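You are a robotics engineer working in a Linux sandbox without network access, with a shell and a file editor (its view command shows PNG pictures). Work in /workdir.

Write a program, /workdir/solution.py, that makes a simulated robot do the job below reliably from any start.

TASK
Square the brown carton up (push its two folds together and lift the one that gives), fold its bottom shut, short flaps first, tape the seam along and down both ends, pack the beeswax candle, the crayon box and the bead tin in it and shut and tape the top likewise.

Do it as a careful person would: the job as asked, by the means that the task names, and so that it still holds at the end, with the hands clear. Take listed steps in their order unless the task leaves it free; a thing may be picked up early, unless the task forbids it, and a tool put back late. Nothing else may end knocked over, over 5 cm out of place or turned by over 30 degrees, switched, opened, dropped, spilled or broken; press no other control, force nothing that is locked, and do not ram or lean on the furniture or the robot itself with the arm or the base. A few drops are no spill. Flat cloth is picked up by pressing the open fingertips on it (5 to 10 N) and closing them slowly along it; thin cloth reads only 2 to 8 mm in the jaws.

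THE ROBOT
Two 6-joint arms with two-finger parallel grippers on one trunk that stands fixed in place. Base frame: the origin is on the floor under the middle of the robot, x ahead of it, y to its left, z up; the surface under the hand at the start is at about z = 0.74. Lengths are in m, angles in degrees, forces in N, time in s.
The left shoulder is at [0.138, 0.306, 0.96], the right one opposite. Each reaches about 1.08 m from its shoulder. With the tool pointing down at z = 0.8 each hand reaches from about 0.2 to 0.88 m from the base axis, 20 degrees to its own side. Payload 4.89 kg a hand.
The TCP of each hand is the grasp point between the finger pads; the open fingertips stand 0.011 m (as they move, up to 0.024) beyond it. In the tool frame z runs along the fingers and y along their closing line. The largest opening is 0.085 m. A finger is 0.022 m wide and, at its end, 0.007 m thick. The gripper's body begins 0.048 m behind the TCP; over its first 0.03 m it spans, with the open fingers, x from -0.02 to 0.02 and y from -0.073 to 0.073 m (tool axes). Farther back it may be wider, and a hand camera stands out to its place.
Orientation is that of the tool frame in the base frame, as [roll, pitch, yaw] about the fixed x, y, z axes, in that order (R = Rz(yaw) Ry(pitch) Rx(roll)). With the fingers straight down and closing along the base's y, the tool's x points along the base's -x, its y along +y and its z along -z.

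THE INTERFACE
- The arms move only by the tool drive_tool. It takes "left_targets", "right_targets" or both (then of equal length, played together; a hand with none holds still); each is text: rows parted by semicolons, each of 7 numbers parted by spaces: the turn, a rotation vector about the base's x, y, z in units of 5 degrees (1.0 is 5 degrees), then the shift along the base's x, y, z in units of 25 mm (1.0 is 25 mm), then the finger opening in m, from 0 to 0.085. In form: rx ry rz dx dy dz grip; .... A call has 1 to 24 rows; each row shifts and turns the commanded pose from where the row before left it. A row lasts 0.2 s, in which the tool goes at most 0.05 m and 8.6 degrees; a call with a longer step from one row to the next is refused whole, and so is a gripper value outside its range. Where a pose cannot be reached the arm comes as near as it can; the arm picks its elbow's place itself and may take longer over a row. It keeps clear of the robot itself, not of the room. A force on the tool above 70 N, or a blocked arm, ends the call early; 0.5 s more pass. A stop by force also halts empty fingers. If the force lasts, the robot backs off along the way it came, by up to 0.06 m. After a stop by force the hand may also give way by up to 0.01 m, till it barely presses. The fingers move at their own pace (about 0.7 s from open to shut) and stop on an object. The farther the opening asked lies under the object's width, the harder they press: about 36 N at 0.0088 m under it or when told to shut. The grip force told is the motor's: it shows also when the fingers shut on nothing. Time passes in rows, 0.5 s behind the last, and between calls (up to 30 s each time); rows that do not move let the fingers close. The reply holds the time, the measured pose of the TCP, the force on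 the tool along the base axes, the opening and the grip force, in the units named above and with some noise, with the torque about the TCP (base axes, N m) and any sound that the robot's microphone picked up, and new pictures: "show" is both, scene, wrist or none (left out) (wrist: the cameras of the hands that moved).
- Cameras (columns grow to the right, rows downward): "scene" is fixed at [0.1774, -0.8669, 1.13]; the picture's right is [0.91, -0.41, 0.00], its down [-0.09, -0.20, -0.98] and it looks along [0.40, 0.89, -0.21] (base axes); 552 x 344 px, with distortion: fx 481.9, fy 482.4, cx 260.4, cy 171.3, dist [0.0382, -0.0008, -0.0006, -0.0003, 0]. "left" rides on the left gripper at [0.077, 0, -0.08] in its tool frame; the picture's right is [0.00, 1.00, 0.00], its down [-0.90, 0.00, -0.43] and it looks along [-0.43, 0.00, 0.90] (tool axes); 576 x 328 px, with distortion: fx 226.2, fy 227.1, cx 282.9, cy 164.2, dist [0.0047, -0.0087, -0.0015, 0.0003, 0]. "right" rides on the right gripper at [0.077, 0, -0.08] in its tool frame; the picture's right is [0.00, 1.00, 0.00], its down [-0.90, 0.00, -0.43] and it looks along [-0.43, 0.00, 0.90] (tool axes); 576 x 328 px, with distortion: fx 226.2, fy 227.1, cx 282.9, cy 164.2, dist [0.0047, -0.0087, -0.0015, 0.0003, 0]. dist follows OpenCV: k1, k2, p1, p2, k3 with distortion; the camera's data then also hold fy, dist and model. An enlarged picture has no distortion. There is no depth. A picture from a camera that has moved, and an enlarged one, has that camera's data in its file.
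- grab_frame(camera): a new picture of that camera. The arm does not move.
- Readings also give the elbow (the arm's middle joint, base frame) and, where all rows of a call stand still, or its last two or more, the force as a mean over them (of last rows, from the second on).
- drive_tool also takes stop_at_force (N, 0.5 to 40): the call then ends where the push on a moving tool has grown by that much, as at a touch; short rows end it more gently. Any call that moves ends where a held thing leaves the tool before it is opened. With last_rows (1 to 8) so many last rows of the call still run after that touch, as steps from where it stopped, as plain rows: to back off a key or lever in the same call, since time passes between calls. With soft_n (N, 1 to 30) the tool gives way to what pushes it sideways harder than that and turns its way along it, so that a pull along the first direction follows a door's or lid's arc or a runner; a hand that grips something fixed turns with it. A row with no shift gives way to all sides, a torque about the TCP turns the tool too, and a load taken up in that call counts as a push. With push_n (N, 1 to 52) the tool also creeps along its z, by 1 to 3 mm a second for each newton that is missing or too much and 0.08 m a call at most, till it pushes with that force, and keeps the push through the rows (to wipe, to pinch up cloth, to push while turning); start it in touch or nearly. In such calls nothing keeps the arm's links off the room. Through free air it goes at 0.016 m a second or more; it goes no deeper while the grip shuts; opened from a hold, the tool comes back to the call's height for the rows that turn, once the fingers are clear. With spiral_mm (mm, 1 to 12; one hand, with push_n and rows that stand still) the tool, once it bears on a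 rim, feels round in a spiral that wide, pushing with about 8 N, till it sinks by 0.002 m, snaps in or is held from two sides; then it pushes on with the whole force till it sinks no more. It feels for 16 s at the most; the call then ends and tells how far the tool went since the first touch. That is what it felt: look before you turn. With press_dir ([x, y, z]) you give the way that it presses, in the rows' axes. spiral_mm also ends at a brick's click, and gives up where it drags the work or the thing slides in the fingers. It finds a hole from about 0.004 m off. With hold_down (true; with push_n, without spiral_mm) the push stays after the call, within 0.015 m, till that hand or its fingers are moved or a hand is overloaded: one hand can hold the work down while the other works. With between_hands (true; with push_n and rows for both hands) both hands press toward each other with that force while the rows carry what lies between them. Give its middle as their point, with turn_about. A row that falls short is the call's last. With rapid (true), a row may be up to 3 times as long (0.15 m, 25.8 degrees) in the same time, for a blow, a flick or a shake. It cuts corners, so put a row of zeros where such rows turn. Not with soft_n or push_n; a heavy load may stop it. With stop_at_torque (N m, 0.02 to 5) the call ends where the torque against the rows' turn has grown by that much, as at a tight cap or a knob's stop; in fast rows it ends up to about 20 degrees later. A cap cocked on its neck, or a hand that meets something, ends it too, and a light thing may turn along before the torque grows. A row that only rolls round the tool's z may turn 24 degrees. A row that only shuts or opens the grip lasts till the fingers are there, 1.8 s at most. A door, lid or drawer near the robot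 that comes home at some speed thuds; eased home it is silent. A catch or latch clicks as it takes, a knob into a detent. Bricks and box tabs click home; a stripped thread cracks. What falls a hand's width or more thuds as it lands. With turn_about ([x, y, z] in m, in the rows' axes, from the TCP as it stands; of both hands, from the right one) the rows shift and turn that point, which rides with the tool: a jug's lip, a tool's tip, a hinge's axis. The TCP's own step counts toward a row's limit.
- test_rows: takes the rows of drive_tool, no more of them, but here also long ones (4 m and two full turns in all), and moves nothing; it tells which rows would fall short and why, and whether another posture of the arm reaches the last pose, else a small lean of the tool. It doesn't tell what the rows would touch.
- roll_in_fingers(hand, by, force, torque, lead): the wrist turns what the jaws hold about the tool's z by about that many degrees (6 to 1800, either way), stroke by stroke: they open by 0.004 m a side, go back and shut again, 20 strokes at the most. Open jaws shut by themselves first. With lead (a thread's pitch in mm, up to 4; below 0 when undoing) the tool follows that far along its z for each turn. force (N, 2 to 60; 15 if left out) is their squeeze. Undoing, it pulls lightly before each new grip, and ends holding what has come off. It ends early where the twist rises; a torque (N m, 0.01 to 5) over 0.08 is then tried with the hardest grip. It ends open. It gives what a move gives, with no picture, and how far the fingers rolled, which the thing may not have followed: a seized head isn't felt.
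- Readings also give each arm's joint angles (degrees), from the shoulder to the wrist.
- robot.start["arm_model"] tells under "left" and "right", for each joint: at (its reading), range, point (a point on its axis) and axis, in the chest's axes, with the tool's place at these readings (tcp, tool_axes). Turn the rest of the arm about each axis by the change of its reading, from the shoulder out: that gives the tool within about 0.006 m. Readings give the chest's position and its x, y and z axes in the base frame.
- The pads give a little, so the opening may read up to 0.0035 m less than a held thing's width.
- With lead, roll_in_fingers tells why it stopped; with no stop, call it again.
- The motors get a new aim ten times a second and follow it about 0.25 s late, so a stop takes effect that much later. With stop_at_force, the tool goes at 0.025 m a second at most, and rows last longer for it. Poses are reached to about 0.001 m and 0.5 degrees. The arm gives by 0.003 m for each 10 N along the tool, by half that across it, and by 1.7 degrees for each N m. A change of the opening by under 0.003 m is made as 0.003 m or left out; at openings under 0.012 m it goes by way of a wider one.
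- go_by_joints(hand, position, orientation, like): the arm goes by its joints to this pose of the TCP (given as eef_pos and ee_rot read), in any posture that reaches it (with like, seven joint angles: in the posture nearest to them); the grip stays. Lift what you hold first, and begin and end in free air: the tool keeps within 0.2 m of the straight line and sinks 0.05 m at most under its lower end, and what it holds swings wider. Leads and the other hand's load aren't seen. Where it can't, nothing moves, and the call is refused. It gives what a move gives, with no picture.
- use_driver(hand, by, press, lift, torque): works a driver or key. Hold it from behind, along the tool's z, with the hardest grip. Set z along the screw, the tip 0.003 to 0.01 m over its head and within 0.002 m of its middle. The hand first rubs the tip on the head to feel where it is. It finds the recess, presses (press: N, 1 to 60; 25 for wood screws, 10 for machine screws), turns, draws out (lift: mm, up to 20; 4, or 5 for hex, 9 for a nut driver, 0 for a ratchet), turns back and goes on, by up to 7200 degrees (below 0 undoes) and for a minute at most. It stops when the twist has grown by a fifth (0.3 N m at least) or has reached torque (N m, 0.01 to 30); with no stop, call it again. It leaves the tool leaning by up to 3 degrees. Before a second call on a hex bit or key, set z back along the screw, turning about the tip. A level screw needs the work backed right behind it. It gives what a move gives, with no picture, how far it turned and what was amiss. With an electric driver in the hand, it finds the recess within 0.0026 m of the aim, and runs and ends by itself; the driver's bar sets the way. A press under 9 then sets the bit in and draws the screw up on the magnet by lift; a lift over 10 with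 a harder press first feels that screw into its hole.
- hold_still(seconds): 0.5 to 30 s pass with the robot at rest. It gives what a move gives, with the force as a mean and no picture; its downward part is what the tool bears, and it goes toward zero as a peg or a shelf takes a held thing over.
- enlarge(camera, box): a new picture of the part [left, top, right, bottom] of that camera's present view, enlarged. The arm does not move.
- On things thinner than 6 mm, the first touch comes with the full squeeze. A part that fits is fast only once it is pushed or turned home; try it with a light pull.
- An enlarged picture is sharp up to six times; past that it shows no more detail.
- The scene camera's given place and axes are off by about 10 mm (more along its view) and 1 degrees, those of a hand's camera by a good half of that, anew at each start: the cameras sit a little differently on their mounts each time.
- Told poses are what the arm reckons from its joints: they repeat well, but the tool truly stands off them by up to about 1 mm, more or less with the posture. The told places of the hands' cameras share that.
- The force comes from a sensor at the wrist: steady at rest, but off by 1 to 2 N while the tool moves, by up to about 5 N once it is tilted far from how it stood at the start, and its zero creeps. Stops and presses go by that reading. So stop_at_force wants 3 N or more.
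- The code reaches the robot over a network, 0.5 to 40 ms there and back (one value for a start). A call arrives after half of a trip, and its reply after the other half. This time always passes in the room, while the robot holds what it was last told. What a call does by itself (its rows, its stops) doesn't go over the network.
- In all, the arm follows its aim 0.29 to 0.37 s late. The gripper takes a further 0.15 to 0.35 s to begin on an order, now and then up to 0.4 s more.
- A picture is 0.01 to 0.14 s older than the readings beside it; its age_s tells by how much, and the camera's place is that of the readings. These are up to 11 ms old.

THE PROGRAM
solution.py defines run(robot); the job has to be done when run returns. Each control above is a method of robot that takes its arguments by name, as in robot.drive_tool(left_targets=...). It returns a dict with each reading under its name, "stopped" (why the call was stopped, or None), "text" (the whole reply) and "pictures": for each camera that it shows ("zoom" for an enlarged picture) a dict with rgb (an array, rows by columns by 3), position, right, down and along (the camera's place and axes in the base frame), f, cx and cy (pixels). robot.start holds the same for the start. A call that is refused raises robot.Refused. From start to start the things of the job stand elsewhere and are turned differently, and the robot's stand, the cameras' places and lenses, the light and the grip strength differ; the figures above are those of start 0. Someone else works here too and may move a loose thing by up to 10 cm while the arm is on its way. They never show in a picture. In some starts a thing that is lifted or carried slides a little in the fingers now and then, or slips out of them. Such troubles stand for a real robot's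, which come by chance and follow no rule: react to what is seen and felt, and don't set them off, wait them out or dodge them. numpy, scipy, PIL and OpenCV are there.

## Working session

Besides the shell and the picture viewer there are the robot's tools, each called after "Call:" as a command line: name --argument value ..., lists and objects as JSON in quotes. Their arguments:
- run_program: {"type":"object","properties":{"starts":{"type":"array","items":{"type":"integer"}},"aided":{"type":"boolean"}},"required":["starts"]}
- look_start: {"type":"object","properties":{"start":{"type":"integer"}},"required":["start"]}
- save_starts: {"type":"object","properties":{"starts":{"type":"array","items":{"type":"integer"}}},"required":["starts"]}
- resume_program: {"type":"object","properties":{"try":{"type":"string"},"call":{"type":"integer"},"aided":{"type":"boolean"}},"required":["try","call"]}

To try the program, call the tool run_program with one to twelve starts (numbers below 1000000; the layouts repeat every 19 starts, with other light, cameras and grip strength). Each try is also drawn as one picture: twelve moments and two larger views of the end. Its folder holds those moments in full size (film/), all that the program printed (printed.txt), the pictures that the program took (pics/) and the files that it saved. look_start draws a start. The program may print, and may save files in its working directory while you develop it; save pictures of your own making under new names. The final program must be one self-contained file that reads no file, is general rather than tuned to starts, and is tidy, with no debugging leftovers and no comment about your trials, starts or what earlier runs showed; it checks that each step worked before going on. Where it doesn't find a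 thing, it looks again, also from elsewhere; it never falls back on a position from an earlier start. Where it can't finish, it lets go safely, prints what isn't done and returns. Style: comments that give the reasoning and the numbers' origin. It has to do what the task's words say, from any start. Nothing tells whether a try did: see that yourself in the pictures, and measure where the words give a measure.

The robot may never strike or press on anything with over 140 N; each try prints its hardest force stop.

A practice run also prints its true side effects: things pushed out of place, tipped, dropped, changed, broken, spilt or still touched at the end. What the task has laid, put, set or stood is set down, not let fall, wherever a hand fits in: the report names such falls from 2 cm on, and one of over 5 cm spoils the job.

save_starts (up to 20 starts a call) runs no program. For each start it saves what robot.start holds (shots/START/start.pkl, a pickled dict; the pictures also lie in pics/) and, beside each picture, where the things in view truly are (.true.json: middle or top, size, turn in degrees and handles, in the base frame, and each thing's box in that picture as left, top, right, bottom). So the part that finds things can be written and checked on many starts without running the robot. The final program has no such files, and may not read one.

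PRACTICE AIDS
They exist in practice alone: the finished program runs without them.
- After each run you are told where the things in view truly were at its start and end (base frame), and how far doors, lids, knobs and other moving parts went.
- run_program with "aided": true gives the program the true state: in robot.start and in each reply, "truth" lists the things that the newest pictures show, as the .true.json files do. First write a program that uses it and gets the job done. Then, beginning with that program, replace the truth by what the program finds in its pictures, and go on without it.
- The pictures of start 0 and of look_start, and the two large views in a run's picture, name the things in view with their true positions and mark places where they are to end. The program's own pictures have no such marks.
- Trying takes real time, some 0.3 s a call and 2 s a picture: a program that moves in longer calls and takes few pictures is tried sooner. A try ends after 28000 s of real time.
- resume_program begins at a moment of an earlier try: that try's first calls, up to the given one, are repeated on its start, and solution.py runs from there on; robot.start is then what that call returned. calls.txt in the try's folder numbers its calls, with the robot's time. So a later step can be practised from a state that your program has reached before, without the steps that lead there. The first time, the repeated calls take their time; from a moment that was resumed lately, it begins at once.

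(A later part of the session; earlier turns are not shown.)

View /workdir/start0/pics/000_scene.png

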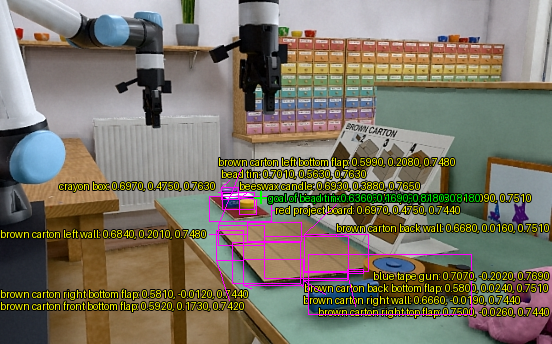

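```bash
cd /workdir && ls runs/034_start19 runs/034_start19/film runs/034_start19/pics | head -70; cat dev/t_vis.py; cat dev/kin.py; cat summ.py; cat mont.py; nproc; free -g
```

```text
runs/034_start19:
calls.txt
film
film.png
pics
printed.txt
solution.py
survey.pkl

runs/034_start19/film:
00_0s.png
01_0s.png
02_7s.png
03_7s.png
04_7s.png
05_7s.png
06_14s.png
07_14s.png
08_14s.png
09_14s.png
10_16s.png
11_16s.png

runs/034_start19/pics:
000_left.json
000_left.png
000_right.json
000_right.png
000_scene.json
000_scene.png
002_left.json
002_left.png
003_right.json
003_right.png
006_left.json
006_left.png
007_right.json
007_right.png
009_left.json
009_left.png
010_right.json
010_right.png
013_left.json
013_left.png
014_right.json
014_right.png
016_left.json
016_left.png
import sys,pickle,json,time
exec(''.join(open('src/'+f).read() for f in ('a_geom.py','c_vision.py','d_things.py')))
np.set_printoptions(precision=1,suppress=True,linewidth=170)
def tpose(T,name):
    k={'flat carton':'brown carton','tape gun':'blue tape gun'}.get(name,name)
    if k not in T: return None
    t=T[k]; c=np.array(t['centre'])
    if k=='brown carton':
        y=t['yaw']
        if 'brown carton back wall' in T: y=heading(np.array(T['brown carton back wall']['pivot'])-c)
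        return np.array([*(c+0.075*level(y))[:2],y])
    return np.array([*c[:2],t['yaw']])
def err(p,t,per=360):
    if t is None: return np.r_[p[:2]*1000,p[2]]
    d=p-t; c,s=cos(t[2]),sin(t[2]); return np.array([(c*d[0]+s*d[1])*1000,(c*d[1]-s*d[0])*1000,(d[2]+per/2)%per-per/2 if per else 0])
if __name__=='__main__':
  for f in sys.argv[1:]:
    D=pickle.load(open(f,'rb')); cams={}; V=[]
    for c in D['pics']:
        cam=cams.setdefault(c['cam'],None) or Camera(c); cams[c['cam']]=cam
        v=View(c,cam); v.tag=c['tag']; v.hand=c['cam']; V.append(v)
    t=time.time(); P={}
    for th in (FLAT,GUN,CANDLE,CRAYONS,TIN):
        P[th]=search([v for v in V if v.tag in('start','high')],th,np.array([.7,0]),0.8,th.headings)
    print(f,'search %.1fs'%(time.time()-t)); t=time.time()
    for v in V: v.camera.calibrate(v)
    print('calib %.1fs'%(time.time()-t),[np.r_[c.error[:3]*1000,np.degrees(c.error[3:])*10] for c in cams.values()])
    for th,per in ((FLAT,180),(GUN,360),(CANDLE,0),(CRAYONS,180),(TIN,0)):
        T=tpose(D['truth'],th.name); o=f'{th.name[:8]:8} {err(P[th][0],T,per)} s={P[th][1]:.2f} |'
        for v in V:
            if v.tag in('near','carton','v3') and np.linalg.norm(v.pose()[0][:2]-P[th][0][:2])<0.25:
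                p,_=search([v],th,P[th][0],0.12,th.headings)
                p,q,d=fit([v],th.model,p,[.02,.02,8]); o+=f' {v.hand[0]}{v.tag[:2]}{err(p,T,per)} {q:.2f}'
        print(o)
import numpy as np
X,Y,Z=np.eye(3)
LIM=np.array([[-170,170],[-95,112],[2,164],[-66,273],[-170,170],[-175,175]])
def wrap(a): return (a+180)%360-180
def ik(hand,p,R,flip=False):
    "joint angles (6) and key points; None if out of reach"
    sg=1 if hand=='right' else -1
    base=np.array([0.06,-0.42*sg,0.96]); z=R[:,2]; w=p-0.242*z-base
    d=np.hypot(w[0],w[1])
    if d<0.14: return None
    a=np.arctan2(w[1],w[0])-sg*np.arcsin(0.134/d)
    er=np.array([np.cos(a),np.sin(a),0]); el=np.cross(Z,er)
    link=np.cross(z,el); n=np.linalg.norm(link)
    if n<1e-6: return None
    link/=n
    if flip: link=-link
    psi=np.degrees(np.arctan2(-link[2],link@er))
    q6=np.degrees(np.arctan2(z@np.cross(el,link),sg*z@el))
    k=w-0.1*link; r,h=k@er,k[2]; D=np.hypot(r,h)
    c=(D*D-0.425**2-0.392**2)/(2*0.425*0.392)
    if abs(c)>1: return None
    q4=np.arccos(c); q2=np.arctan2(r,h)-np.arctan2(0.392*np.sin(q4),0.425+0.392*np.cos(q4))
    q5=np.degrees(q2+q4)-psi
    q5=(q5+66+10)%360-76
    # roll: zero where tool x = -link
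    q7=sg*np.degrees(np.arctan2(np.cross(-link,R[:,0])@z,-link@R[:,0]))
    q=np.array([sg*np.degrees(a),np.degrees(q2),np.degrees(q4),q5,q6,q7])
    elbow=base+0.425*(np.sin(q2)*er+np.cos(q2)*Z)
    w1=base+r*er+h*Z
    return q,dict(base=base,elbow=elbow,w1=w1,w2=w1+sg*0.134*el,wc=w+base,tcp=p,lat=sg*el)
if __name__=='__main__':
    from scipy.spatial.transform import Rotation as Rot
    for h,p,e,q in (('left',[0.4594,0.5288,1.0033],[180,0.1,-179.9],[-34.2,-10.5,120.3,109.9,89.9,-34.1]),('right',[0.5611,0.0082,1.0733],[-179.9,0.1,180],[28.8,21.5,74.4,95.9,90.1,28.8]),
      ('right',[0.7893,-0.2732,0.8561],[-151.8,26.0,-41.6],[-10.7,42.1,81.4,117.0,52.9,-144.7]),('left',[0.5507,0.2806,1.1798],[153.8,-89.8,-63.7],[-27.3,13.8,89.8,14.1,27.3,0.5])):
        print(np.round(ik(h,np.array(p),Rot.from_euler('xyz',e,degrees=True).as_matrix())[0],1),q)
import json,pickle
for s in range(19):
    d=json.load(open(f'shots/{s}/pics/000_right.true.json'))['things']
    d2=json.load(open(f'shots/{s}/pics/000_scene.true.json'))['things']
    d3=json.load(open(f'shots/{s}/pics/000_left.true.json'))['things']
    T={t['name']:t for t in d+d2+d3}
    st=pickle.load(open(f'shots/{s}/start.pkl','rb'))
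    print('==',s,st['left_eef_pos'],st['right_eef_pos'],st['chest position'], st['pictures']['scene']['position'])
    for n,t in T.items():
        if 'flap' in n: continue
        if 'wall' in n: print('   ',n,t['centre'],t['pivot'],t['now']); continue
        print('   ',n,t.get('centre',t.get('top')),t['size'],t['yaw'],t.get('foot_top_z'),t.get('handles',''))
import sys,glob
from PIL import Image,ImageDraw
# usage: mont.py out cols scale files...
out,cols,sc=sys.argv[1],int(sys.argv[2]),float(sys.argv[3]); fs=sys.argv[4:]
w,h=int(576*sc),int(347*sc)
rows=(len(fs)+cols-1)//cols
W=Image.new('RGB',(w*cols,h*rows))
for i,f in enumerate(fs):
    m=Image.open(f).convert('RGB'); s=min(w/m.width,h/m.height); m=m.resize((int(m.width*s),int(m.height*s)),Image.LANCZOS)
    ImageDraw.Draw(m).text((3,3),f.split('/')[-1],fill=(255,255,0))
    W.paste(m,(w*(i%cols),h*(i//cols)))
W.save(out)
2
               total        used        free      shared  buff/cache   available
Mem:               3           0           3           0           0           3
Swap:              0           0           0
```

Call:
run_program --starts '[27,29,30,31,32,33,34,35,36,37]' --aided true

```text
start 27: the program ran to its end; ended at 18 s after 14 calls; force stops 0; side effects: none; picture: runs/035_start27/film.png
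truly, at the start (base frame, m): brown carton middle [0.628, -0.371, 0.742], turned -134.0 degrees; beeswax candle middle [0.846, -0.241, 0.765], turned -34.0 degrees; brown carton inside top [0.596, -0.34, 0.818], turned -134.0 degrees; crayon box middle [0.895, -0.168, 0.763], turned -34.0 degrees; bead tin middle [0.944, -0.094, 0.763], turned -34.0 degrees; blue tape gun middle [0.432, -0.628, 0.769], turned -48.0 degrees; brown carton back wall middle [0.524, -0.478, 0.751], turned to 178.0 degrees (shut 90.0, open 0.0); brown carton back top flap middle [0.588, -0.54, 0.751], turned to 0.0 degrees (shut 90.0, open 0.0); brown carton right bottom flap middle [0.438, -0.444, 0.744], turned to -0.0 degrees (shut 90.0, open 0.0); brown carton back bottom flap middle [0.46, -0.416, 0.751], turned to 0.0 degrees (shut 90.0, open 0.0); brown carton left bottom flap middle [0.592, -0.286, 0.748], turned to 0.0 degrees (shut 90.0, open 0.0); brown carton front top flap middle [0.692, -0.432, 0.742], turned to 0.0 degrees (shut 90.0, open 0.0); brown carton front bottom flap middle [0.564, -0.309, 0.742], turned to 0.0 degrees (shut 90.0, open 0.0); brown carton left wall middle [0.653, -0.345, 0.748], turned to 2.0 degrees (shut 90.0, open 0.0); brown carton left top flap middle [0.714, -0.405, 0.748], turned to 0.0 degrees (shut 90.0, open 0.0); leaflet middle [0.852, -0.637, 0.873], turned -129.0 degrees
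truly, at the end (base frame, m): brown carton middle [0.628, -0.371, 0.742], turned -134.0 degrees; beeswax candle middle [0.846, -0.241, 0.765], turned -34.0 degrees; brown carton inside top [0.596, -0.34, 0.818], turned -134.0 degrees; crayon box middle [0.895, -0.168, 0.763], turned -34.0 degrees; bead tin middle [0.944, -0.094, 0.763], turned -34.0 degrees; blue tape gun middle [0.432, -0.628, 0.769], turned -48.0 degrees; brown carton right wall middle [0.499, -0.504, 0.744], turned to 2.0 degrees (shut 90.0, open 0.0); brown carton front bottom flap middle [0.564, -0.309, 0.742], turned to 0.0 degrees (shut 90.0, open 0.0); brown carton right bottom flap middle [0.438, -0.444, 0.744], turned to -0.0 degrees (shut 90.0, open 0.0); brown carton left bottom flap middle [0.592, -0.286, 0.748], turned to 0.0 degrees (shut 90.0, open 0.0); brown carton back bottom flap middle [0.46, -0.416, 0.751], turned to 0.0 degrees (shut 90.0, open 0.0); brown carton back wall middle [0.524, -0.478, 0.751], turned to 178.0 degrees (shut 90.0, open 0.0); brown carton left wall middle [0.653, -0.345, 0.748], turned to 2.0 degrees (shut 90.0, open 0.0); brown carton back top flap middle [0.588, -0.54, 0.751], turned to 0.0 degrees (shut 90.0, open 0.0); brown carton left top flap middle [0.714, -0.405, 0.748], turned to 0.0 degrees (shut 90.0, open 0.0); brown carton front top flap middle [0.692, -0.432, 0.742], turned to 0.0 degrees (shut 90.0, open 0.0)
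truly, parts that move: brown carton back wall turns from 90 (shut) to 0 (open) degrees: 178 at the start, 178 to 178 on the way, 178 at the end; brown carton back top flap turns from 90 (shut) to 0 (open) degrees: 0 at the start, 0 to 0 on the way, 0 at the end; brown carton right bottom flap turns from 90 (shut) to 0 (open) degrees: -0 at the start, -0 to -0 on the way, -0 at the end; brown carton back bottom flap turns from 90 (shut) to 0 (open) degrees: 0 at the start, 0 to 0 on the way, 0 at the end; brown carton left bottom flap turns from 90 (shut) to 0 (open) degrees: 0 at the start, 0 to 0 on the way, 0 at the end; brown carton front top flap turns from 90 (shut) to 0 (open) degrees: 0 at the start, 0 to 0 on the way, 0 at the end; brown carton front bottom flap turns from 90 (shut) to 0 (open) degrees: 0 at the start, 0 to 0 on the way, 0 at the end; brown carton left wall turns from 90 (shut) to 0 (open) degrees: 2 at the start, 2 to 2 on the way, 2 at the end

start 29: the program ran to its end; ended at 16 s after 14 calls; force stops 0; side effects: none; picture: runs/035_start29/film.png
truly, at the start (base frame, m): brown carton middle [0.645, 0.098, 0.742], turned -90.0 degrees; beeswax candle middle [0.805, 0.301, 0.765], turned 63.0 degrees; brown carton inside top [0.6, 0.098, 0.818], turned -90.0 degrees; crayon box middle [0.726, 0.34, 0.763], turned 63.0 degrees; bead tin middle [0.647, 0.38, 0.763], turned 63.0 degrees; brown carton back bottom flap middle [0.557, -0.052, 0.751], turned to 0.0 degrees (shut 90.0, open 0.0); brown carton right bottom flap middle [0.561, -0.087, 0.744], turned to -0.0 degrees (shut 90.0, open 0.0); brown carton back wall middle [0.645, -0.052, 0.751], turned to 178.0 degrees (shut 90.0, open 0.0); brown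 carton front bottom flap middle [0.556, 0.098, 0.742], turned to 0.0 degrees (shut 90.0, open 0.0); red project board middle [0.726, 0.34, 0.744], turned 63.0 degrees; brown carton back top flap middle [0.734, -0.051, 0.751], turned to 0.0 degrees (shut 90.0, open 0.0); brown carton left bottom flap middle [0.56, 0.133, 0.748], turned to 0.0 degrees (shut 90.0, open 0.0); brown carton left wall middle [0.645, 0.133, 0.748], turned to 2.0 degrees (shut 90.0, open 0.0); blue tape gun middle [0.693, -0.224, 0.769], turned -4.0 degrees; brown carton front top flap middle [0.734, 0.098, 0.742], turned to 0.0 degrees (shut 90.0, open 0.0); brown carton left top flap middle [0.73, 0.134, 0.748], turned to 0.0 degrees (shut 90.0, open 0.0)
truly, at the end (base frame, m): brown carton middle [0.645, 0.098, 0.742], turned -90.0 degrees; beeswax candle middle [0.805, 0.301, 0.765], turned 63.0 degrees; brown carton inside top [0.6, 0.098, 0.818], turned -90.0 degrees; crayon box middle [0.726, 0.34, 0.763], turned 63.0 degrees; bead tin middle [0.647, 0.38, 0.763], turned 63.0 degrees; blue tape gun middle [0.693, -0.224, 0.769], turned -4.0 degrees; brown carton right wall middle [0.645, -0.087, 0.744], turned to 2.0 degrees (shut 90.0, open 0.0); brown carton right bottom flap middle [0.561, -0.087, 0.744], turned to -0.0 degrees (shut 90.0, open 0.0); brown carton back wall middle [0.645, -0.052, 0.751], turned to 178.0 degrees (shut 90.0, open 0.0); brown carton back bottom flap middle [0.557, -0.052, 0.751], turned to 0.0 degrees (shut 90.0, open 0.0); brown carton left wall middle [0.645, 0.133, 0.748], turned to 2.0 degrees (shut 90.0, open 0.0); brown carton front bottom flap middle [0.556, 0.098, 0.742], turned to 0.0 degrees (shut 90.0, open 0.0); brown carton back top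 flap middle [0.734, -0.051, 0.751], turned to 0.0 degrees (shut 90.0, open 0.0); brown carton left bottom flap middle [0.56, 0.133, 0.748], turned to 0.0 degrees (shut 90.0, open 0.0); brown carton front top flap middle [0.734, 0.098, 0.742], turned to 0.0 degrees (shut 90.0, open 0.0); brown carton left top flap middle [0.73, 0.134, 0.748], turned to 0.0 degrees (shut 90.0, open 0.0)
truly, parts that move: brown carton back bottom flap turns from 90 (shut) to 0 (open) degrees: 0 at the start, 0 to 0 on the way, 0 at the end; brown carton right bottom flap turns from 90 (shut) to 0 (open) degrees: -0 at the start, -0 to -0 on the way, -0 at the end; brown carton back wall turns from 90 (shut) to 0 (open) degrees: 178 at the start, 178 to 178 on the way, 178 at the end; brown carton front bottom flap turns from 90 (shut) to 0 (open) degrees: 0 at the start, 0 to 0 on the way, 0 at the end; brown carton back top flap turns from 90 (shut) to 0 (open) degrees: 0 at the start, 0 to 0 on the way, 0 at the end; brown carton left bottom flap turns from 90 (shut) to 0 (open) degrees: 0 at the start, 0 to 0 on the way, 0 at the end; brown carton left wall turns from 90 (shut) to 0 (open) degrees: 2 at the start, 2 to 2 on the way, 2 at the end; brown carton front top flap turns from 90 (shut) to 0 (open) degrees: 0 at the start, 0 to 0 on the way, 0 at the end

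start 30: the program ran to its end; ended at 17 s after 14 calls; force stops 0; side effects: none; picture: runs/035_start30/film.png
truly, at the start (base frame, m): brown carton middle [0.67, 0.192, 0.742], turned -86.0 degrees; beeswax candle middle [0.58, 0.535, 0.765], turned -142.0 degrees; brown carton inside top [0.625, 0.189, 0.818], turned -86.0 degrees; crayon box middle [0.634, 0.466, 0.763], turned -142.0 degrees; bead tin middle [0.689, 0.397, 0.763], turned -142.0 degrees; red project board middle [0.634, 0.466, 0.744], turned -142.0 degrees; brown carton back bottom flap middle [0.592, 0.036, 0.751], turned to 0.0 degrees (shut 90.0, open 0.0); brown carton front bottom flap middle [0.581, 0.185, 0.742], turned to 0.0 degrees (shut 90.0, open 0.0); brown carton back wall middle [0.681, 0.042, 0.751], turned to 178.0 degrees (shut 90.0, open 0.0); brown carton left bottom flap middle [0.583, 0.221, 0.748], turned to 0.0 degrees (shut 90.0, open 0.0); brown carton left wall middle [0.667, 0.227, 0.748], turned to 2.0 degrees (shut 90.0, open 0.0); blue tape gun middle [0.613, -0.218, 0.769], turned -2.0 degrees; brown carton back top flap middle [0.77, 0.049, 0.751], turned to -0.1 degrees (shut 90.0, open 0.0)
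truly, at the end (base frame, m): beeswax candle middle [0.58, 0.535, 0.765], turned -142.0 degrees; brown carton inside top [0.625, 0.189, 0.818], turned -86.0 degrees; crayon box middle [0.634, 0.466, 0.763], turned -142.0 degrees; bead tin middle [0.689, 0.397, 0.763], turned -142.0 degrees; blue tape gun middle [0.613, -0.218, 0.769], turned -2.0 degrees; brown carton back wall middle [0.681, 0.042, 0.751], turned to 178.0 degrees (shut 90.0, open 0.0); brown carton back bottom flap middle [0.592, 0.036, 0.751], turned to 0.0 degrees (shut 90.0, open 0.0); brown carton left wall middle [0.667, 0.227, 0.748], turned to 2.0 degrees (shut 90.0, open 0.0); brown carton front bottom flap middle [0.581, 0.185, 0.742], turned to 0.0 degrees (shut 90.0, open 0.0); brown carton right wall middle [0.684, 0.007, 0.744], turned to 2.0 degrees (shut 90.0, open 0.0); brown carton back top flap middle [0.77, 0.049, 0.751], turned to -0.1 degrees (shut 90.0, open 0.0); brown carton left bottom flap middle [0.583, 0.221, 0.748], turned to 0.0 degrees (shut 90.0, open 0.0); brown carton right bottom flap middle [0.599, 0.001, 0.744], turned to -0.0 degrees (shut 90.0, open 0.0); brown carton front top flap middle [0.759, 0.199, 0.742], turned to 0.0 degrees (shut 90.0, open 0.0); brown carton left top flap middle [0.752, 0.233, 0.748], turned to 0.0 degrees (shut 90.0, open 0.0); brown carton right top flap middle [0.768, 0.014, 0.744], turned to -0.0 degrees (shut 90.0, open 0.0)
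truly, parts that move: brown carton back bottom flap turns from 90 (shut) to 0 (open) degrees: 0 at the start, 0 to 0 on the way, 0 at the end; brown carton front bottom flap turns from 90 (shut) to 0 (open) degrees: 0 at the start, 0 to 0 on the way, 0 at the end; brown carton back wall turns from 90 (shut) to 0 (open) degrees: 178 at the start, 178 to 178 on the way, 178 at the end; brown carton left bottom flap turns from 90 (shut) to 0 (open) degrees: 0 at the start, 0 to 0 on the way, 0 at the end; brown carton left wall turns from 90 (shut) to 0 (open) degrees: 2 at the start, 2 to 2 on the way, 2 at the end; brown carton back top flap turns from 90 (shut) to 0 (open) degrees: -0.1 at the start, -0.1 to -0.1 on the way, -0.1 at the end; brown carton left top flap turns from 90 (shut) to 0 (open) degrees: 0 at the start, 0 to 0 on the way, 0 at the end; brown carton front top flap turns from 90 (shut) to 0 (open) degrees: 0 at the start, 0 to 0 on the way, 0 at the end

start 31: the program ran to its end; ended at 17 s after 14 calls; force stops 0; side effects: none; picture: runs/035_start31/film.png
truly, at the start (base frame, m): brown carton middle [0.552, 0.066, 0.742], turned -73.0 degrees; beeswax candle middle [0.5, 0.478, 0.765], turned -137.0 degrees; brown carton inside top [0.51, 0.053, 0.818], turned -73.0 degrees; crayon box middle [0.559, 0.413, 0.763], turned -137.0 degrees; bead tin middle [0.619, 0.348, 0.763], turned -137.0 degrees; red project board middle [0.559, 0.413, 0.744], turned -137.0 degrees; brown carton back wall middle [0.596, -0.077, 0.751], turned to 178.0 degrees (shut 90.0, open 0.0); brown carton back bottom flap middle [0.511, -0.103, 0.751], turned to 0.0 degrees (shut 90.0, open 0.0); brown carton left wall middle [0.542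, 0.1, 0.748], turned to 2.0 degrees (shut 90.0, open 0.0); brown carton right wall middle [0.606, -0.111, 0.744], turned to 2.0 degrees (shut 90.0, open 0.0); brown carton back top flap middle [0.681, -0.051, 0.751], turned to 0.0 degrees (shut 90.0, open 0.0); brown carton front bottom flap middle [0.467, 0.041, 0.742], turned to 0.0 degrees (shut 90.0, open 0.0); brown carton left bottom flap middle [0.461, 0.075, 0.748], turned to 0.0 degrees (shut 90.0, open 0.0); brown carton right bottom flap middle [0.525, -0.135, 0.744], turned to -0.0 degrees (shut 90.0, open 0.0); brown carton front top flap middle [0.637, 0.092, 0.742], turned to 0.0 degrees (shut 90.0, open 0.0); brown carton left top flap middle [0.623, 0.125, 0.748], turned to 0.0 degrees (shut 90.0, open 0.0)
truly, at the end (base frame, m): beeswax candle middle [0.5, 0.478, 0.765], turned -137.0 degrees; brown carton inside top [0.51, 0.053, 0.818], turned -73.0 degrees; crayon box middle [0.559, 0.413, 0.763], turned -137.0 degrees; bead tin middle [0.619, 0.348, 0.763], turned -137.0 degrees; blue tape gun middle [0.615, -0.254, 0.769], turned 5.0 degrees; brown carton right bottom flap middle [0.525, -0.135, 0.744], turned to -0.0 degrees (shut 90.0, open 0.0); brown carton right wall middle [0.606, -0.111, 0.744], turned to 2.0 degrees (shut 90.0, open 0.0); brown carton back bottom flap middle [0.511, -0.103, 0.751], turned to 0.0 degrees (shut 90.0, open 0.0); brown carton back wall middle [0.596, -0.077, 0.751], turned to 178.0 degrees (shut 90.0, open 0.0); brown carton left wall middle [0.542, 0.1, 0.748], turned to 2.0 degrees (shut 90.0, open 0.0); brown carton front bottom flap middle [0.467, 0.041, 0.742], turned to 0.0 degrees (shut 90.0, open 0.0); brown carton left bottom flap middle [0.461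, 0.075, 0.748], turned to 0.0 degrees (shut 90.0, open 0.0); brown carton back top flap middle [0.681, -0.051, 0.751], turned to 0.0 degrees (shut 90.0, open 0.0); brown carton front top flap middle [0.637, 0.092, 0.742], turned to 0.0 degrees (shut 90.0, open 0.0); brown carton left top flap middle [0.623, 0.125, 0.748], turned to 0.0 degrees (shut 90.0, open 0.0); pink t-shirt middle [0.761, -0.457, 0.772], its own corners (two of the hem, then the upper outer ends) [[0.659, -0.484, 0.742], [0.748, -0.499, 0.741], [0.834, -0.529, 0.743], [0.723, -0.364, 0.741]], the middle of its top edge [0.857, -0.423, 0.749], 23% lying open
truly, parts that move: brown carton back wall turns from 90 (shut) to 0 (open) degrees: 178 at the start, 178 to 178 on the way, 178 at the end; brown carton back bottom flap turns from 90 (shut) to 0 (open) degrees: 0 at the start, 0 to 0 on the way, 0 at the end; brown carton left wall turns from 90 (shut) to 0 (open) degrees: 2 at the start, 2 to 2 on the way, 2 at the end; brown carton right wall turns from 90 (shut) to 0 (open) degrees: 2 at the start, 2 to 2 on the way, 2 at the end; brown carton back top flap turns from 90 (shut) to 0 (open) degrees: 0 at the start, 0 to 0 on the way, 0 at the end; brown carton front bottom flap turns from 90 (shut) to 0 (open) degrees: 0 at the start, 0 to 0 on the way, 0 at the end; brown carton left bottom flap turns from 90 (shut) to 0 (open) degrees: 0 at the start, 0 to 0 on the way, 0 at the end; brown carton right bottom flap turns from 90 (shut) to 0 (open) degrees: -0 at the start, -0 to -0 on the way, -0 at the end

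start 32: the program ran to its end; ended at 17 s after 14 calls; force stops 0; side effects: none; picture: runs/035_start32/film.png
truly, at the start (base frame, m): beeswax candle middle [1.005, 0.036, 0.765], turned -9.0 degrees; brown carton inside top [0.753, -0.064, 0.818], turned -124.0 degrees; crayon box middle [1.018, 0.123, 0.763], turned -9.0 degrees; bead tin middle [1.031, 0.21, 0.763], turned -9.0 degrees; brown carton back bottom flap middle [0.633, -0.164, 0.751], turned to 0.0 degrees (shut 90.0, open 0.0); brown carton right bottom flap middle [0.617, -0.196, 0.744], turned to -0.0 degrees (shut 90.0, open 0.0); blue tape gun middle [0.545, -0.357, 0.769], turned -46.0 degrees; brown carton back wall middle [0.707, -0.213, 0.751], turned to 178.0 degrees (shut 90.0, open 0.0); brown carton back top flap middle [0.781, -0.262, 0.751], turned to 0.0 degrees (shut 90.0, open 0.0); brown carton front bottom flap middle [0.716, -0.039, 0.742], turned to 0.0 degrees (shut 90.0, open 0.0); brown carton left bottom flap middle [0.739, -0.012, 0.748], turned to 0.0 degrees (shut 90.0, open 0.0); brown carton left wall middle [0.809, -0.059, 0.748], turned to 2.0 degrees (shut 90.0, open 0.0); brown carton front top flap middle [0.864, -0.138, 0.742], turned to 0.0 degrees (shut 90.0, open 0.0); brown carton left top flap middle [0.88, -0.106, 0.748], turned to 0.0 degrees (shut 90.0, open 0.0)
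truly, at the end (base frame, m): beeswax candle middle [1.005, 0.036, 0.765], turned -9.0 degrees; brown carton inside top [0.753, -0.064, 0.818], turned -124.0 degrees; crayon box middle [1.018, 0.123, 0.763], turned -9.0 degrees; bead tin middle [1.031, 0.21, 0.763], turned -9.0 degrees; blue tape gun middle [0.545, -0.357, 0.769], turned -46.0 degrees; brown carton right bottom flap middle [0.617, -0.196, 0.744], turned to -0.0 degrees (shut 90.0, open 0.0); brown carton back bottom flap middle [0.633, -0.164, 0.751], turned to 0.0 degrees (shut 90.0, open 0.0); brown carton back wall middle [0.707, -0.213, 0.751], turned to 178.0 degrees (shut 90.0, open 0.0); brown carton front bottom flap middle [0.716, -0.039, 0.742], turned to 0.0 degrees (shut 90.0, open 0.0); brown carton left bottom flap middle [0.739, -0.012, 0.748], turned to 0.0 degrees (shut 90.0, open 0.0); brown carton left wall middle [0.809, -0.059, 0.748], turned to 2.0 degrees (shut 90.0, open 0.0); brown carton right wall middle [0.688, -0.243, 0.744], turned to 2.0 degrees (shut 90.0, open 0.0); brown carton back top flap middle [0.781, -0.262, 0.751], turned to 0.0 degrees (shut 90.0, open 0.0); brown carton front top flap middle [0.864, -0.138, 0.742], turned to 0.0 degrees (shut 90.0, open 0.0); brown carton left top flap middle [0.88, -0.106, 0.748], turned to 0.0 degrees (shut 90.0, open 0.0); pink t-shirt middle [0.533, -0.614, 0.772], its own corners (two of the hem, then the upper outer ends) [[0.442, -0.561, 0.742], [0.495, -0.634, 0.741], [0.533, -0.716, 0.743], [0.572, -0.521, 0.741]], the middle of its top edge [0.625, -0.658, 0.749], 23% lying open
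truly, parts that move: brown carton back bottom flap turns from 90 (shut) to 0 (open) degrees: 0 at the start, 0 to 0 on the way, 0 at the end; brown carton right bottom flap turns from 90 (shut) to 0 (open) degrees: -0 at the start, -0 to -0 on the way, -0 at the end; brown carton back wall turns from 90 (shut) to 0 (open) degrees: 178 at the start, 178 to 178 on the way, 178 at the end; brown carton back top flap turns from 90 (shut) to 0 (open) degrees: 0 at the start, 0 to 0 on the way, 0 at the end; brown carton front bottom flap turns from 90 (shut) to 0 (open) degrees: 0 at the start, 0 to 0 on the way, 0 at the end; brown carton left bottom flap turns from 90 (shut) to 0 (open) degrees: 0 at the start, 0 to 0 on the way, 0 at the end; brown carton left wall turns from 90 (shut) to 0 (open) degrees: 2 at the start, 2 to 2 on the way, 2 at the end; brown carton front top flap turns from 90 (shut) to 0 (open) degrees: 0 at the start, 0 to 0 on the way, 0 at the end

start 33: the program ran to its end; ended at 16 s after 14 calls; force stops 0; side effects: none; picture: runs/035_start33/film.png
truly, at the start (base frame, m): brown carton middle [0.712, 0.116, 0.742], turned -90.0 degrees; beeswax candle middle [0.802, 0.424, 0.765], turned 101.0 degrees; brown carton inside top [0.667, 0.115, 0.818], turned -90.0 degrees; crayon box middle [0.716, 0.407, 0.763], turned 101.0 degrees; bead tin middle [0.63, 0.39, 0.763], turned 101.0 degrees; brown carton back bottom flap middle [0.624, -0.035, 0.751], turned to 0.0 degrees (shut 90.0, open 0.0); brown carton right bottom flap middle [0.628, -0.07, 0.744], turned to -0.0 degrees (shut 90.0, open 0.0); brown carton front bottom flap middle [0.623, 0.115, 0.742], turned to 0.0 degrees (shut 90.0, open 0.0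); brown carton back wall middle [0.713, -0.034, 0.751], turned to 178.0 degrees (shut 90.0, open 0.0); brown carton left bottom flap middle [0.627, 0.15, 0.748], turned to 0.0 degrees (shut 90.0, open 0.0); brown carton left wall middle [0.712, 0.151, 0.748], turned to 2.0 degrees (shut 90.0, open 0.0); brown carton back top flap middle [0.802, -0.034, 0.751], turned to 0.0 degrees (shut 90.0, open 0.0); blue tape gun middle [0.669, -0.248, 0.769], turned -11.0 degrees; brown carton front top flap middle [0.801, 0.116, 0.742], turned to 0.0 degrees (shut 90.0, open 0.0); brown carton left top flap middle [0.797, 0.151, 0.748], turned to 0.0 degrees (shut 90.0, open 0.0); red project board middle [0.716, 0.407, 0.744], turned 101.0 degrees
truly, at the end (base frame, m): brown carton middle [0.712, 0.116, 0.742], turned -90.0 degrees; beeswax candle middle [0.802, 0.424, 0.765], turned 101.0 degrees; brown carton inside top [0.667, 0.115, 0.818], turned -90.0 degrees; crayon box middle [0.716, 0.407, 0.763], turned 101.0 degrees; bead tin middle [0.63, 0.39, 0.763], turned 101.0 degrees; blue tape gun middle [0.669, -0.248, 0.769], turned -11.0 degrees; brown carton right bottom flap middle [0.628, -0.07, 0.744], turned to -0.0 degrees (shut 90.0, open 0.0); brown carton back wall middle [0.713, -0.034, 0.751], turned to 178.0 degrees (shut 90.0, open 0.0); brown carton back bottom flap middle [0.624, -0.035, 0.751], turned to 0.0 degrees (shut 90.0, open 0.0); brown carton right wall middle [0.713, -0.07, 0.744], turned to 2.0 degrees (shut 90.0, open 0.0); brown carton left wall middle [0.712, 0.151, 0.748], turned to 2.0 degrees (shut 90.0, open 0.0); brown carton front bottom flap middle [0.623, 0.115, 0.742], turned to 0.0 degrees (shut 90.0, open 0.0); brown carton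 left bottom flap middle [0.627, 0.15, 0.748], turned to 0.0 degrees (shut 90.0, open 0.0); brown carton back top flap middle [0.802, -0.034, 0.751], turned to 0.0 degrees (shut 90.0, open 0.0); brown carton front top flap middle [0.801, 0.116, 0.742], turned to 0.0 degrees (shut 90.0, open 0.0); brown carton left top flap middle [0.797, 0.151, 0.748], turned to 0.0 degrees (shut 90.0, open 0.0)
truly, parts that move: brown carton back bottom flap turns from 90 (shut) to 0 (open) degrees: 0 at the start, 0 to 0 on the way, 0 at the end; brown carton right bottom flap turns from 90 (shut) to 0 (open) degrees: -0 at the start, -0 to -0 on the way, -0 at the end; brown carton front bottom flap turns from 90 (shut) to 0 (open) degrees: 0 at the start, 0 to 0 on the way, 0 at the end; brown carton back wall turns from 90 (shut) to 0 (open) degrees: 178 at the start, 178 to 178 on the way, 178 at the end; brown carton left bottom flap turns from 90 (shut) to 0 (open) degrees: 0 at the start, 0 to 0 on the way, 0 at the end; brown carton left wall turns from 90 (shut) to 0 (open) degrees: 2 at the start, 2 to 2 on the way, 2 at the end; brown carton back top flap turns from 90 (shut) to 0 (open) degrees: 0 at the start, 0 to 0 on the way, 0 at the end; brown carton front top flap turns from 90 (shut) to 0 (open) degrees: 0 at the start, 0 to 0 on the way, 0 at the end

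start 34: the program ran to its end; ended at 17 s after 14 calls; force stops 0; side effects: none; picture: runs/035_start34/film.png
truly, at the start (base frame, m): brown carton middle [0.606, 0.086, 0.742], turned -85.0 degrees; beeswax candle middle [0.538, 0.277, 0.765], turned 0.0 degrees; brown carton inside top [0.562, 0.082, 0.819], turned -85.0 degrees; crayon box middle [0.537, 0.365, 0.763], turned 0.0 degrees; bead tin middle [0.537, 0.453, 0.763], turned 0.0 degrees; brown carton back bottom flap middle [0.53, -0.071, 0.751], turned to 0.0 degrees (shut 90.0, open 0.0); brown carton front bottom flap middle [0.518, 0.079, 0.742], turned to -0.0 degrees (shut 90.0, open 0.0); brown carton back wall middle [0.619, -0.063, 0.751], turned to 178.0 degrees (shut 90.0, open 0.0); brown carton left bottom flap middle [0.519, 0.114, 0.748], turned to 0.0 degrees (shut 90.0, open 0.0); brown carton left wall middle [0.603, 0.121, 0.748], turned to 2.0 degrees (shut 90.0, open 0.0); red project board middle [0.537, 0.365, 0.744], turned 0.0 degrees; brown carton right bottom flap middle [0.537, -0.105, 0.744], turned to -0.0 degrees (shut 90.0, open 0.0); brown carton back top flap middle [0.707, -0.056, 0.751], turned to 0.0 degrees (shut 90.0, open 0.0); brown carton front top flap middle [0.695, 0.094, 0.742], turned to -0.0 degrees (shut 90.0, open 0.0); brown carton left top flap middle [0.688, 0.128, 0.748], turned to 0.0 degrees (shut 90.0, open 0.0); blue tape gun middle [0.605, -0.23, 0.769], turned -13.0 degrees
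truly, at the end (base frame, m): brown carton middle [0.606, 0.086, 0.742], turned -85.0 degrees; beeswax candle middle [0.538, 0.277, 0.765], turned 0.0 degrees; brown carton inside top [0.562, 0.082, 0.819], turned -85.0 degrees; crayon box middle [0.537, 0.365, 0.763], turned 0.0 degrees; bead tin middle [0.537, 0.453, 0.763], turned 0.0 degrees; blue tape gun middle [0.605, -0.23, 0.769], turned -13.0 degrees; brown carton right bottom flap middle [0.537, -0.105, 0.744], turned to -0.0 degrees (shut 90.0, open 0.0); brown carton back bottom flap middle [0.53, -0.071, 0.751], turned to 0.0 degrees (shut 90.0, open 0.0); brown carton back wall middle [0.619, -0.063, 0.751], turned to 178.0 degrees (shut 90.0, open 0.0); brown carton left wall middle [0.603, 0.121, 0.748], turned to 2.0 degrees (shut 90.0, open 0.0); brown carton front bottom flap middle [0.518, 0.079, 0.742], turned to -0.0 degrees (shut 90.0, open 0.0); brown carton back top flap middle [0.707, -0.056, 0.751], turned to 0.0 degrees (shut 90.0, open 0.0); brown carton left bottom flap middle [0.519, 0.114, 0.748], turned to 0.0 degrees (shut 90.0, open 0.0); brown carton front top flap middle [0.695, 0.094, 0.742], turned to -0.0 degrees (shut 90.0, open 0.0); brown carton left top flap middle [0.688, 0.128, 0.748], turned to 0.0 degrees (shut 90.0, open 0.0); pink t-shirt middle [0.761, -0.457, 0.772], its own corners (two of the hem, then the upper outer ends) [[0.659, -0.484, 0.742], [0.748, -0.499, 0.741], [0.834, -0.529, 0.743], [0.723, -0.364, 0.741]], the middle of its top edge [0.857, -0.423, 0.749], 23% lying open
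truly, parts that move: brown carton back bottom flap turns from 90 (shut) to 0 (open) degrees: 0 at the start, 0 to 0 on the way, 0 at the end; brown carton front bottom flap turns from 90 (shut) to 0 (open) degrees: -0 at the start, -0 to -0 on the way, -0 at the end; brown carton back wall turns from 90 (shut) to 0 (open) degrees: 178 at the start, 178 to 178 on the way, 178 at the end; brown carton left bottom flap turns from 90 (shut) to 0 (open) degrees: 0 at the start, 0 to 0 on the way, 0 at the end; brown carton left wall turns from 90 (shut) to 0 (open) degrees: 2 at the start, 2 to 2 on the way, 2 at the end; brown carton right bottom flap turns from 90 (shut) to 0 (open) degrees: -0 at the start, -0 to -0 on the way, -0 at the end; brown carton back top flap turns from 90 (shut) to 0 (open) degrees: 0 at the start, 0 to 0 on the way, 0 at the end; brown carton front top flap turns from 90 (shut) to 0 (open) degrees: -0 at the start, -0 to -0 on the way, -0 at the end

start 35: the program ran to its end; ended at 17 s after 14 calls; force stops 0; side effects: none; picture: runs/035_start35/film.png
truly, at the start (base frame, m): brown carton middle [0.619, 0.198, 0.742], turned -116.0 degrees; beeswax candle middle [0.66, 0.566, 0.765], turned 126.0 degrees; brown carton inside top [0.579, 0.218, 0.818], turned -116.0 degrees; crayon box middle [0.589, 0.515, 0.763], turned 126.0 degrees; bead tin middle [0.517, 0.463, 0.763], turned 126.0 degrees; brown carton back wall middle [0.553, 0.063, 0.751], turned to 178.0 degrees (shut 90.0, open 0.0); brown carton right wall middle [0.537, 0.032, 0.744], turned to 2.0 degrees (shut 90.0, open 0.0); brown carton back top flap middle [0.633, 0.024, 0.751], turned to 0.0 degrees (shut 90.0, open 0.0); brown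 carton right top flap middle [0.614, -0.006, 0.744], turned to -0.0 degrees (shut 90.0, open 0.0); brown carton back bottom flap middle [0.473, 0.103, 0.751], turned to 0.0 degrees (shut 90.0, open 0.0); brown carton right bottom flap middle [0.461, 0.069, 0.744], turned to -0.0 degrees (shut 90.0, open 0.0); blue tape gun middle [0.59, -0.158, 0.769], turned -9.0 degrees; brown carton front top flap middle [0.699, 0.159, 0.742], turned to 0.0 degrees (shut 90.0, open 0.0); brown carton left wall middle [0.634, 0.229, 0.748], turned to 2.0 degrees (shut 90.0, open 0.0); brown carton front bottom flap middle [0.539, 0.237, 0.742], turned to 0.0 degrees (shut 90.0, open 0.0); brown carton left top flap middle [0.711, 0.192, 0.748], turned to 0.0 degrees (shut 90.0, open 0.0)
truly, at the end (base frame, m): beeswax candle middle [0.66, 0.566, 0.765], turned 126.0 degrees; brown carton inside top [0.579, 0.218, 0.818], turned -116.0 degrees; crayon box middle [0.589, 0.515, 0.763], turned 126.0 degrees; bead tin middle [0.517, 0.463, 0.763], turned 126.0 degrees; blue tape gun middle [0.59, -0.158, 0.769], turned -9.0 degrees; brown carton back wall middle [0.553, 0.063, 0.751], turned to 178.0 degrees (shut 90.0, open 0.0); brown carton right top flap middle [0.614, -0.006, 0.744], turned to -0.0 degrees (shut 90.0, open 0.0); brown carton back bottom flap middle [0.473, 0.103, 0.751], turned to 0.0 degrees (shut 90.0, open 0.0); brown carton right wall middle [0.537, 0.032, 0.744], turned to 2.0 degrees (shut 90.0, open 0.0); brown carton left wall middle [0.634, 0.229, 0.748], turned to 2.0 degrees (shut 90.0, open 0.0); brown carton back top flap middle [0.633, 0.024, 0.751], turned to 0.0 degrees (shut 90.0, open 0.0); brown carton front bottom flap middle [0.539, 0.237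, 0.742], turned to 0.0 degrees (shut 90.0, open 0.0); brown carton left bottom flap middle [0.558, 0.267, 0.748], turned to 0.0 degrees (shut 90.0, open 0.0); brown carton right bottom flap middle [0.461, 0.069, 0.744], turned to -0.0 degrees (shut 90.0, open 0.0); brown carton front top flap middle [0.699, 0.159, 0.742], turned to 0.0 degrees (shut 90.0, open 0.0); brown carton left top flap middle [0.711, 0.192, 0.748], turned to 0.0 degrees (shut 90.0, open 0.0)
truly, parts that move: brown carton back wall turns from 90 (shut) to 0 (open) degrees: 178 at the start, 178 to 178 on the way, 178 at the end; brown carton right wall turns from 90 (shut) to 0 (open) degrees: 2 at the start, 2 to 2 on the way, 2 at the end; brown carton back top flap turns from 90 (shut) to 0 (open) degrees: 0 at the start, 0 to 0 on the way, 0 at the end; brown carton right top flap turns from 90 (shut) to 0 (open) degrees: -0 at the start, -0 to -0 on the way, -0 at the end; brown carton back bottom flap turns from 90 (shut) to 0 (open) degrees: 0 at the start, 0 to 0 on the way, 0 at the end; brown carton right bottom flap turns from 90 (shut) to 0 (open) degrees: -0 at the start, -0 to -0 on the way, -0 at the end; brown carton front top flap turns from 90 (shut) to 0 (open) degrees: 0 at the start, 0 to 0 on the way, 0 at the end; brown carton left wall turns from 90 (shut) to 0 (open) degrees: 2 at the start, 2 to 2 on the way, 2 at the end

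start 36: the program ran to its end; ended at 16 s after 14 calls; force stops 0; side effects: none; picture: runs/035_start36/film.png
truly, at the start (base frame, m): brown carton middle [0.666, 0.17, 0.742], turned -103.0 degrees; beeswax candle middle [0.583, 0.392, 0.765], turned -63.0 degrees; brown carton inside top [0.623, 0.18, 0.818], turned -103.0 degrees; crayon box middle [0.661, 0.432, 0.763], turned -63.0 degrees; bead tin middle [0.74, 0.472, 0.763], turned -63.0 degrees; brown carton back bottom flap middle [0.547, 0.043, 0.751], turned to 0.0 degrees (shut 90.0, open 0.0); brown carton right bottom flap middle [0.543, 0.008, 0.744], turned to -0.0 degrees (shut 90.0, open 0.0); brown carton back wall middle [0.634, 0.024, 0.751], turned to 178.0 degrees (shut 90.0, open 0.0); red project board middle [0.661, 0.432, 0.744], turned -63.0 degrees; brown carton back top flap middle [0.72, 0.005, 0.751], turned to 0.0 degrees (shut 90.0, open 0.0); blue tape gun middle [0.713, -0.176, 0.769], turned 6.0 degrees; brown carton left bottom flap middle [0.591, 0.223, 0.748], turned to 0.0 degrees (shut 90.0, open 0.0); brown carton front bottom flap middle [0.58, 0.19, 0.742], turned to 0.0 degrees (shut 90.0, open 0.0); brown carton left wall middle [0.674, 0.204, 0.748], turned to 2.0 degrees (shut 90.0, open 0.0); brown carton front top flap middle [0.753, 0.151, 0.742], turned to 0.0 degrees (shut 90.0, open 0.0); brown carton left top flap middle [0.757, 0.186, 0.748], turned to 0.0 degrees (shut 90.0, open 0.0)
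truly, at the end (base frame, m): brown carton middle [0.666, 0.17, 0.742], turned -103.0 degrees; beeswax candle middle [0.583, 0.392, 0.765], turned -63.0 degrees; brown carton inside top [0.623, 0.18, 0.818], turned -103.0 degrees; crayon box middle [0.661, 0.432, 0.763], turned -63.0 degrees; bead tin middle [0.74, 0.472, 0.763], turned -63.0 degrees; blue tape gun middle [0.713, -0.176, 0.769], turned 6.0 degrees; brown carton back wall middle [0.634, 0.024, 0.751], turned to 178.0 degrees (shut 90.0, open 0.0); brown carton right top flap middle [0.709, -0.029, 0.744], turned to -0.0 degrees (shut 90.0, open 0.0); brown carton back bottom flap middle [0.547, 0.043, 0.751], turned to 0.0 degrees (shut 90.0, open 0.0); brown carton right wall middle [0.626, -0.011, 0.744], turned to 2.0 degrees (shut 90.0, open 0.0); brown carton back top flap middle [0.72, 0.005, 0.751], turned to 0.0 degrees (shut 90.0, open 0.0); brown carton left wall middle [0.674, 0.204, 0.748], turned to 2.0 degrees (shut 90.0, open 0.0); brown carton front bottom flap middle [0.58, 0.19, 0.742], turned to 0.0 degrees (shut 90.0, open 0.0); brown carton right bottom flap middle [0.543, 0.008, 0.744], turned to -0.0 degrees (shut 90.0, open 0.0); brown carton left bottom flap middle [0.591, 0.223, 0.748], turned to 0.0 degrees (shut 90.0, open 0.0); brown carton front top flap middle [0.753, 0.151, 0.742], turned to 0.0 degrees (shut 90.0, open 0.0)
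truly, parts that move: brown carton back bottom flap turns from 90 (shut) to 0 (open) degrees: 0 at the start, 0 to 0 on the way, 0 at the end; brown carton right bottom flap turns from 90 (shut) to 0 (open) degrees: -0 at the start, -0 to -0 on the way, -0 at the end; brown carton back wall turns from 90 (shut) to 0 (open) degrees: 178 at the start, 178 to 178 on the way, 178 at the end; brown carton back top flap turns from 90 (shut) to 0 (open) degrees: 0 at the start, 0 to 0 on the way, 0 at the end; brown carton left bottom flap turns from 90 (shut) to 0 (open) degrees: 0 at the start, 0 to 0 on the way, 0 at the end; brown carton front bottom flap turns from 90 (shut) to 0 (open) degrees: 0 at the start, 0 to 0 on the way, 0 at the end; brown carton left wall turns from 90 (shut) to 0 (open) degrees: 2 at the start, 2 to 2 on the way, 2 at the end; brown carton front top flap turns from 90 (shut) to 0 (open) degrees: 0 at the start, 0 to 0 on the way, 0 at the end

start 37: the program ran to its end; ended at 17 s after 14 calls; force stops 0; side effects: none; picture: runs/035_start37/film.png
truly, at the start (base frame, m): brown carton middle [0.677, 0.108, 0.742], turned -58.0 degrees; beeswax candle middle [0.529, 0.498, 0.765], turned -171.0 degrees; brown carton inside top [0.639, 0.085, 0.818], turned -58.0 degrees; crayon box middle [0.542, 0.411, 0.763], turned -171.0 degrees; bead tin middle [0.555, 0.324, 0.763], turned -171.0 degrees; red project board middle [0.542, 0.411, 0.744], turned -171.0 degrees; brown carton back bottom flap middle [0.682, -0.066, 0.751], turned to 0.0 degrees (shut 90.0, open 0.0); brown carton front bottom flap middle [0.602, 0.061, 0.742], turned to 0.0 degrees (shut 90.0, open 0.0); blue tape gun middle [0.637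, -0.218, 0.769], turned -15.0 degrees; brown carton right bottom flap middle [0.704, -0.093, 0.744], turned to -0.0 degrees (shut 90.0, open 0.0); brown carton left bottom flap middle [0.586, 0.093, 0.748], turned to 0.0 degrees (shut 90.0, open 0.0); brown carton back wall middle [0.757, -0.018, 0.751], turned to 178.0 degrees (shut 90.0, open 0.0); brown carton left wall middle [0.658, 0.138, 0.748], turned to 2.0 degrees (shut 90.0, open 0.0); brown carton back top flap middle [0.832, 0.029, 0.751], turned to 0.0 degrees (shut 90.0, open 0.0); brown carton front top flap middle [0.752, 0.156, 0.742], turned to 0.0 degrees (shut 90.0, open 0.0); brown carton left top flap middle [0.73, 0.183, 0.748], turned to 0.0 degrees (shut 90.0, open 0.0)
truly, at the end (base frame, m): beeswax candle middle [0.529, 0.498, 0.765], turned -171.0 degrees; brown carton inside top [0.639, 0.085, 0.818], turned -58.0 degrees; crayon box middle [0.542, 0.411, 0.763], turned -171.0 degrees; bead tin middle [0.555, 0.324, 0.763], turned -171.0 degrees; blue tape gun middle [0.637, -0.218, 0.769], turned -15.0 degrees; brown carton back bottom flap middle [0.682, -0.066, 0.751], turned to 0.0 degrees (shut 90.0, open 0.0); brown carton right bottom flap middle [0.704, -0.093, 0.744], turned to -0.0 degrees (shut 90.0, open 0.0); brown carton back wall middle [0.757, -0.018, 0.751], turned to 178.0 degrees (shut 90.0, open 0.0); brown carton left wall middle [0.658, 0.138, 0.748], turned to 2.0 degrees (shut 90.0, open 0.0); brown carton front bottom flap middle [0.602, 0.061, 0.742], turned to 0.0 degrees (shut 90.0, open 0.0); brown carton left bottom flap middle [0.586, 0.093, 0.748], turned to 0.0 degrees (shut 90.0, open 0.0); brown carton back top flap middle [0.832, 0.029, 0.751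], turned to 0.0 degrees (shut 90.0, open 0.0); brown carton front top flap middle [0.752, 0.156, 0.742], turned to 0.0 degrees (shut 90.0, open 0.0); brown carton left top flap middle [0.73, 0.183, 0.748], turned to 0.0 degrees (shut 90.0, open 0.0); leaflet middle [1.011, 0.123, 0.873], turned -78.0 degrees; pink t-shirt middle [0.811, -0.457, 0.772], its own corners (two of the hem, then the upper outer ends) [[0.709, -0.484, 0.742], [0.798, -0.499, 0.741], [0.884, -0.529, 0.743], [0.773, -0.364, 0.741]], the middle of its top edge [0.907, -0.423, 0.749], 23% lying open
truly, parts that move: brown carton back bottom flap turns from 90 (shut) to 0 (open) degrees: 0 at the start, 0 to 0 on the way, 0 at the end; brown carton front bottom flap turns from 90 (shut) to 0 (open) degrees: 0 at the start, 0 to 0 on the way, 0 at the end; brown carton right bottom flap turns from 90 (shut) to 0 (open) degrees: -0 at the start, -0 to -0 on the way, -0 at the end; brown carton left bottom flap turns from 90 (shut) to 0 (open) degrees: 0 at the start, 0 to 0 on the way, 0 at the end; brown carton back wall turns from 90 (shut) to 0 (open) degrees: 178 at the start, 178 to 178 on the way, 178 at the end; brown carton left wall turns from 90 (shut) to 0 (open) degrees: 2 at the start, 2 to 2 on the way, 2 at the end; brown carton back top flap turns from 90 (shut) to 0 (open) degrees: 0 at the start, 0 to 0 on the way, 0 at the end; brown carton front top flap turns from 90 (shut) to 0 (open) degrees: 0 at the start, 0 to 0 on the way, 0 at the end
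```

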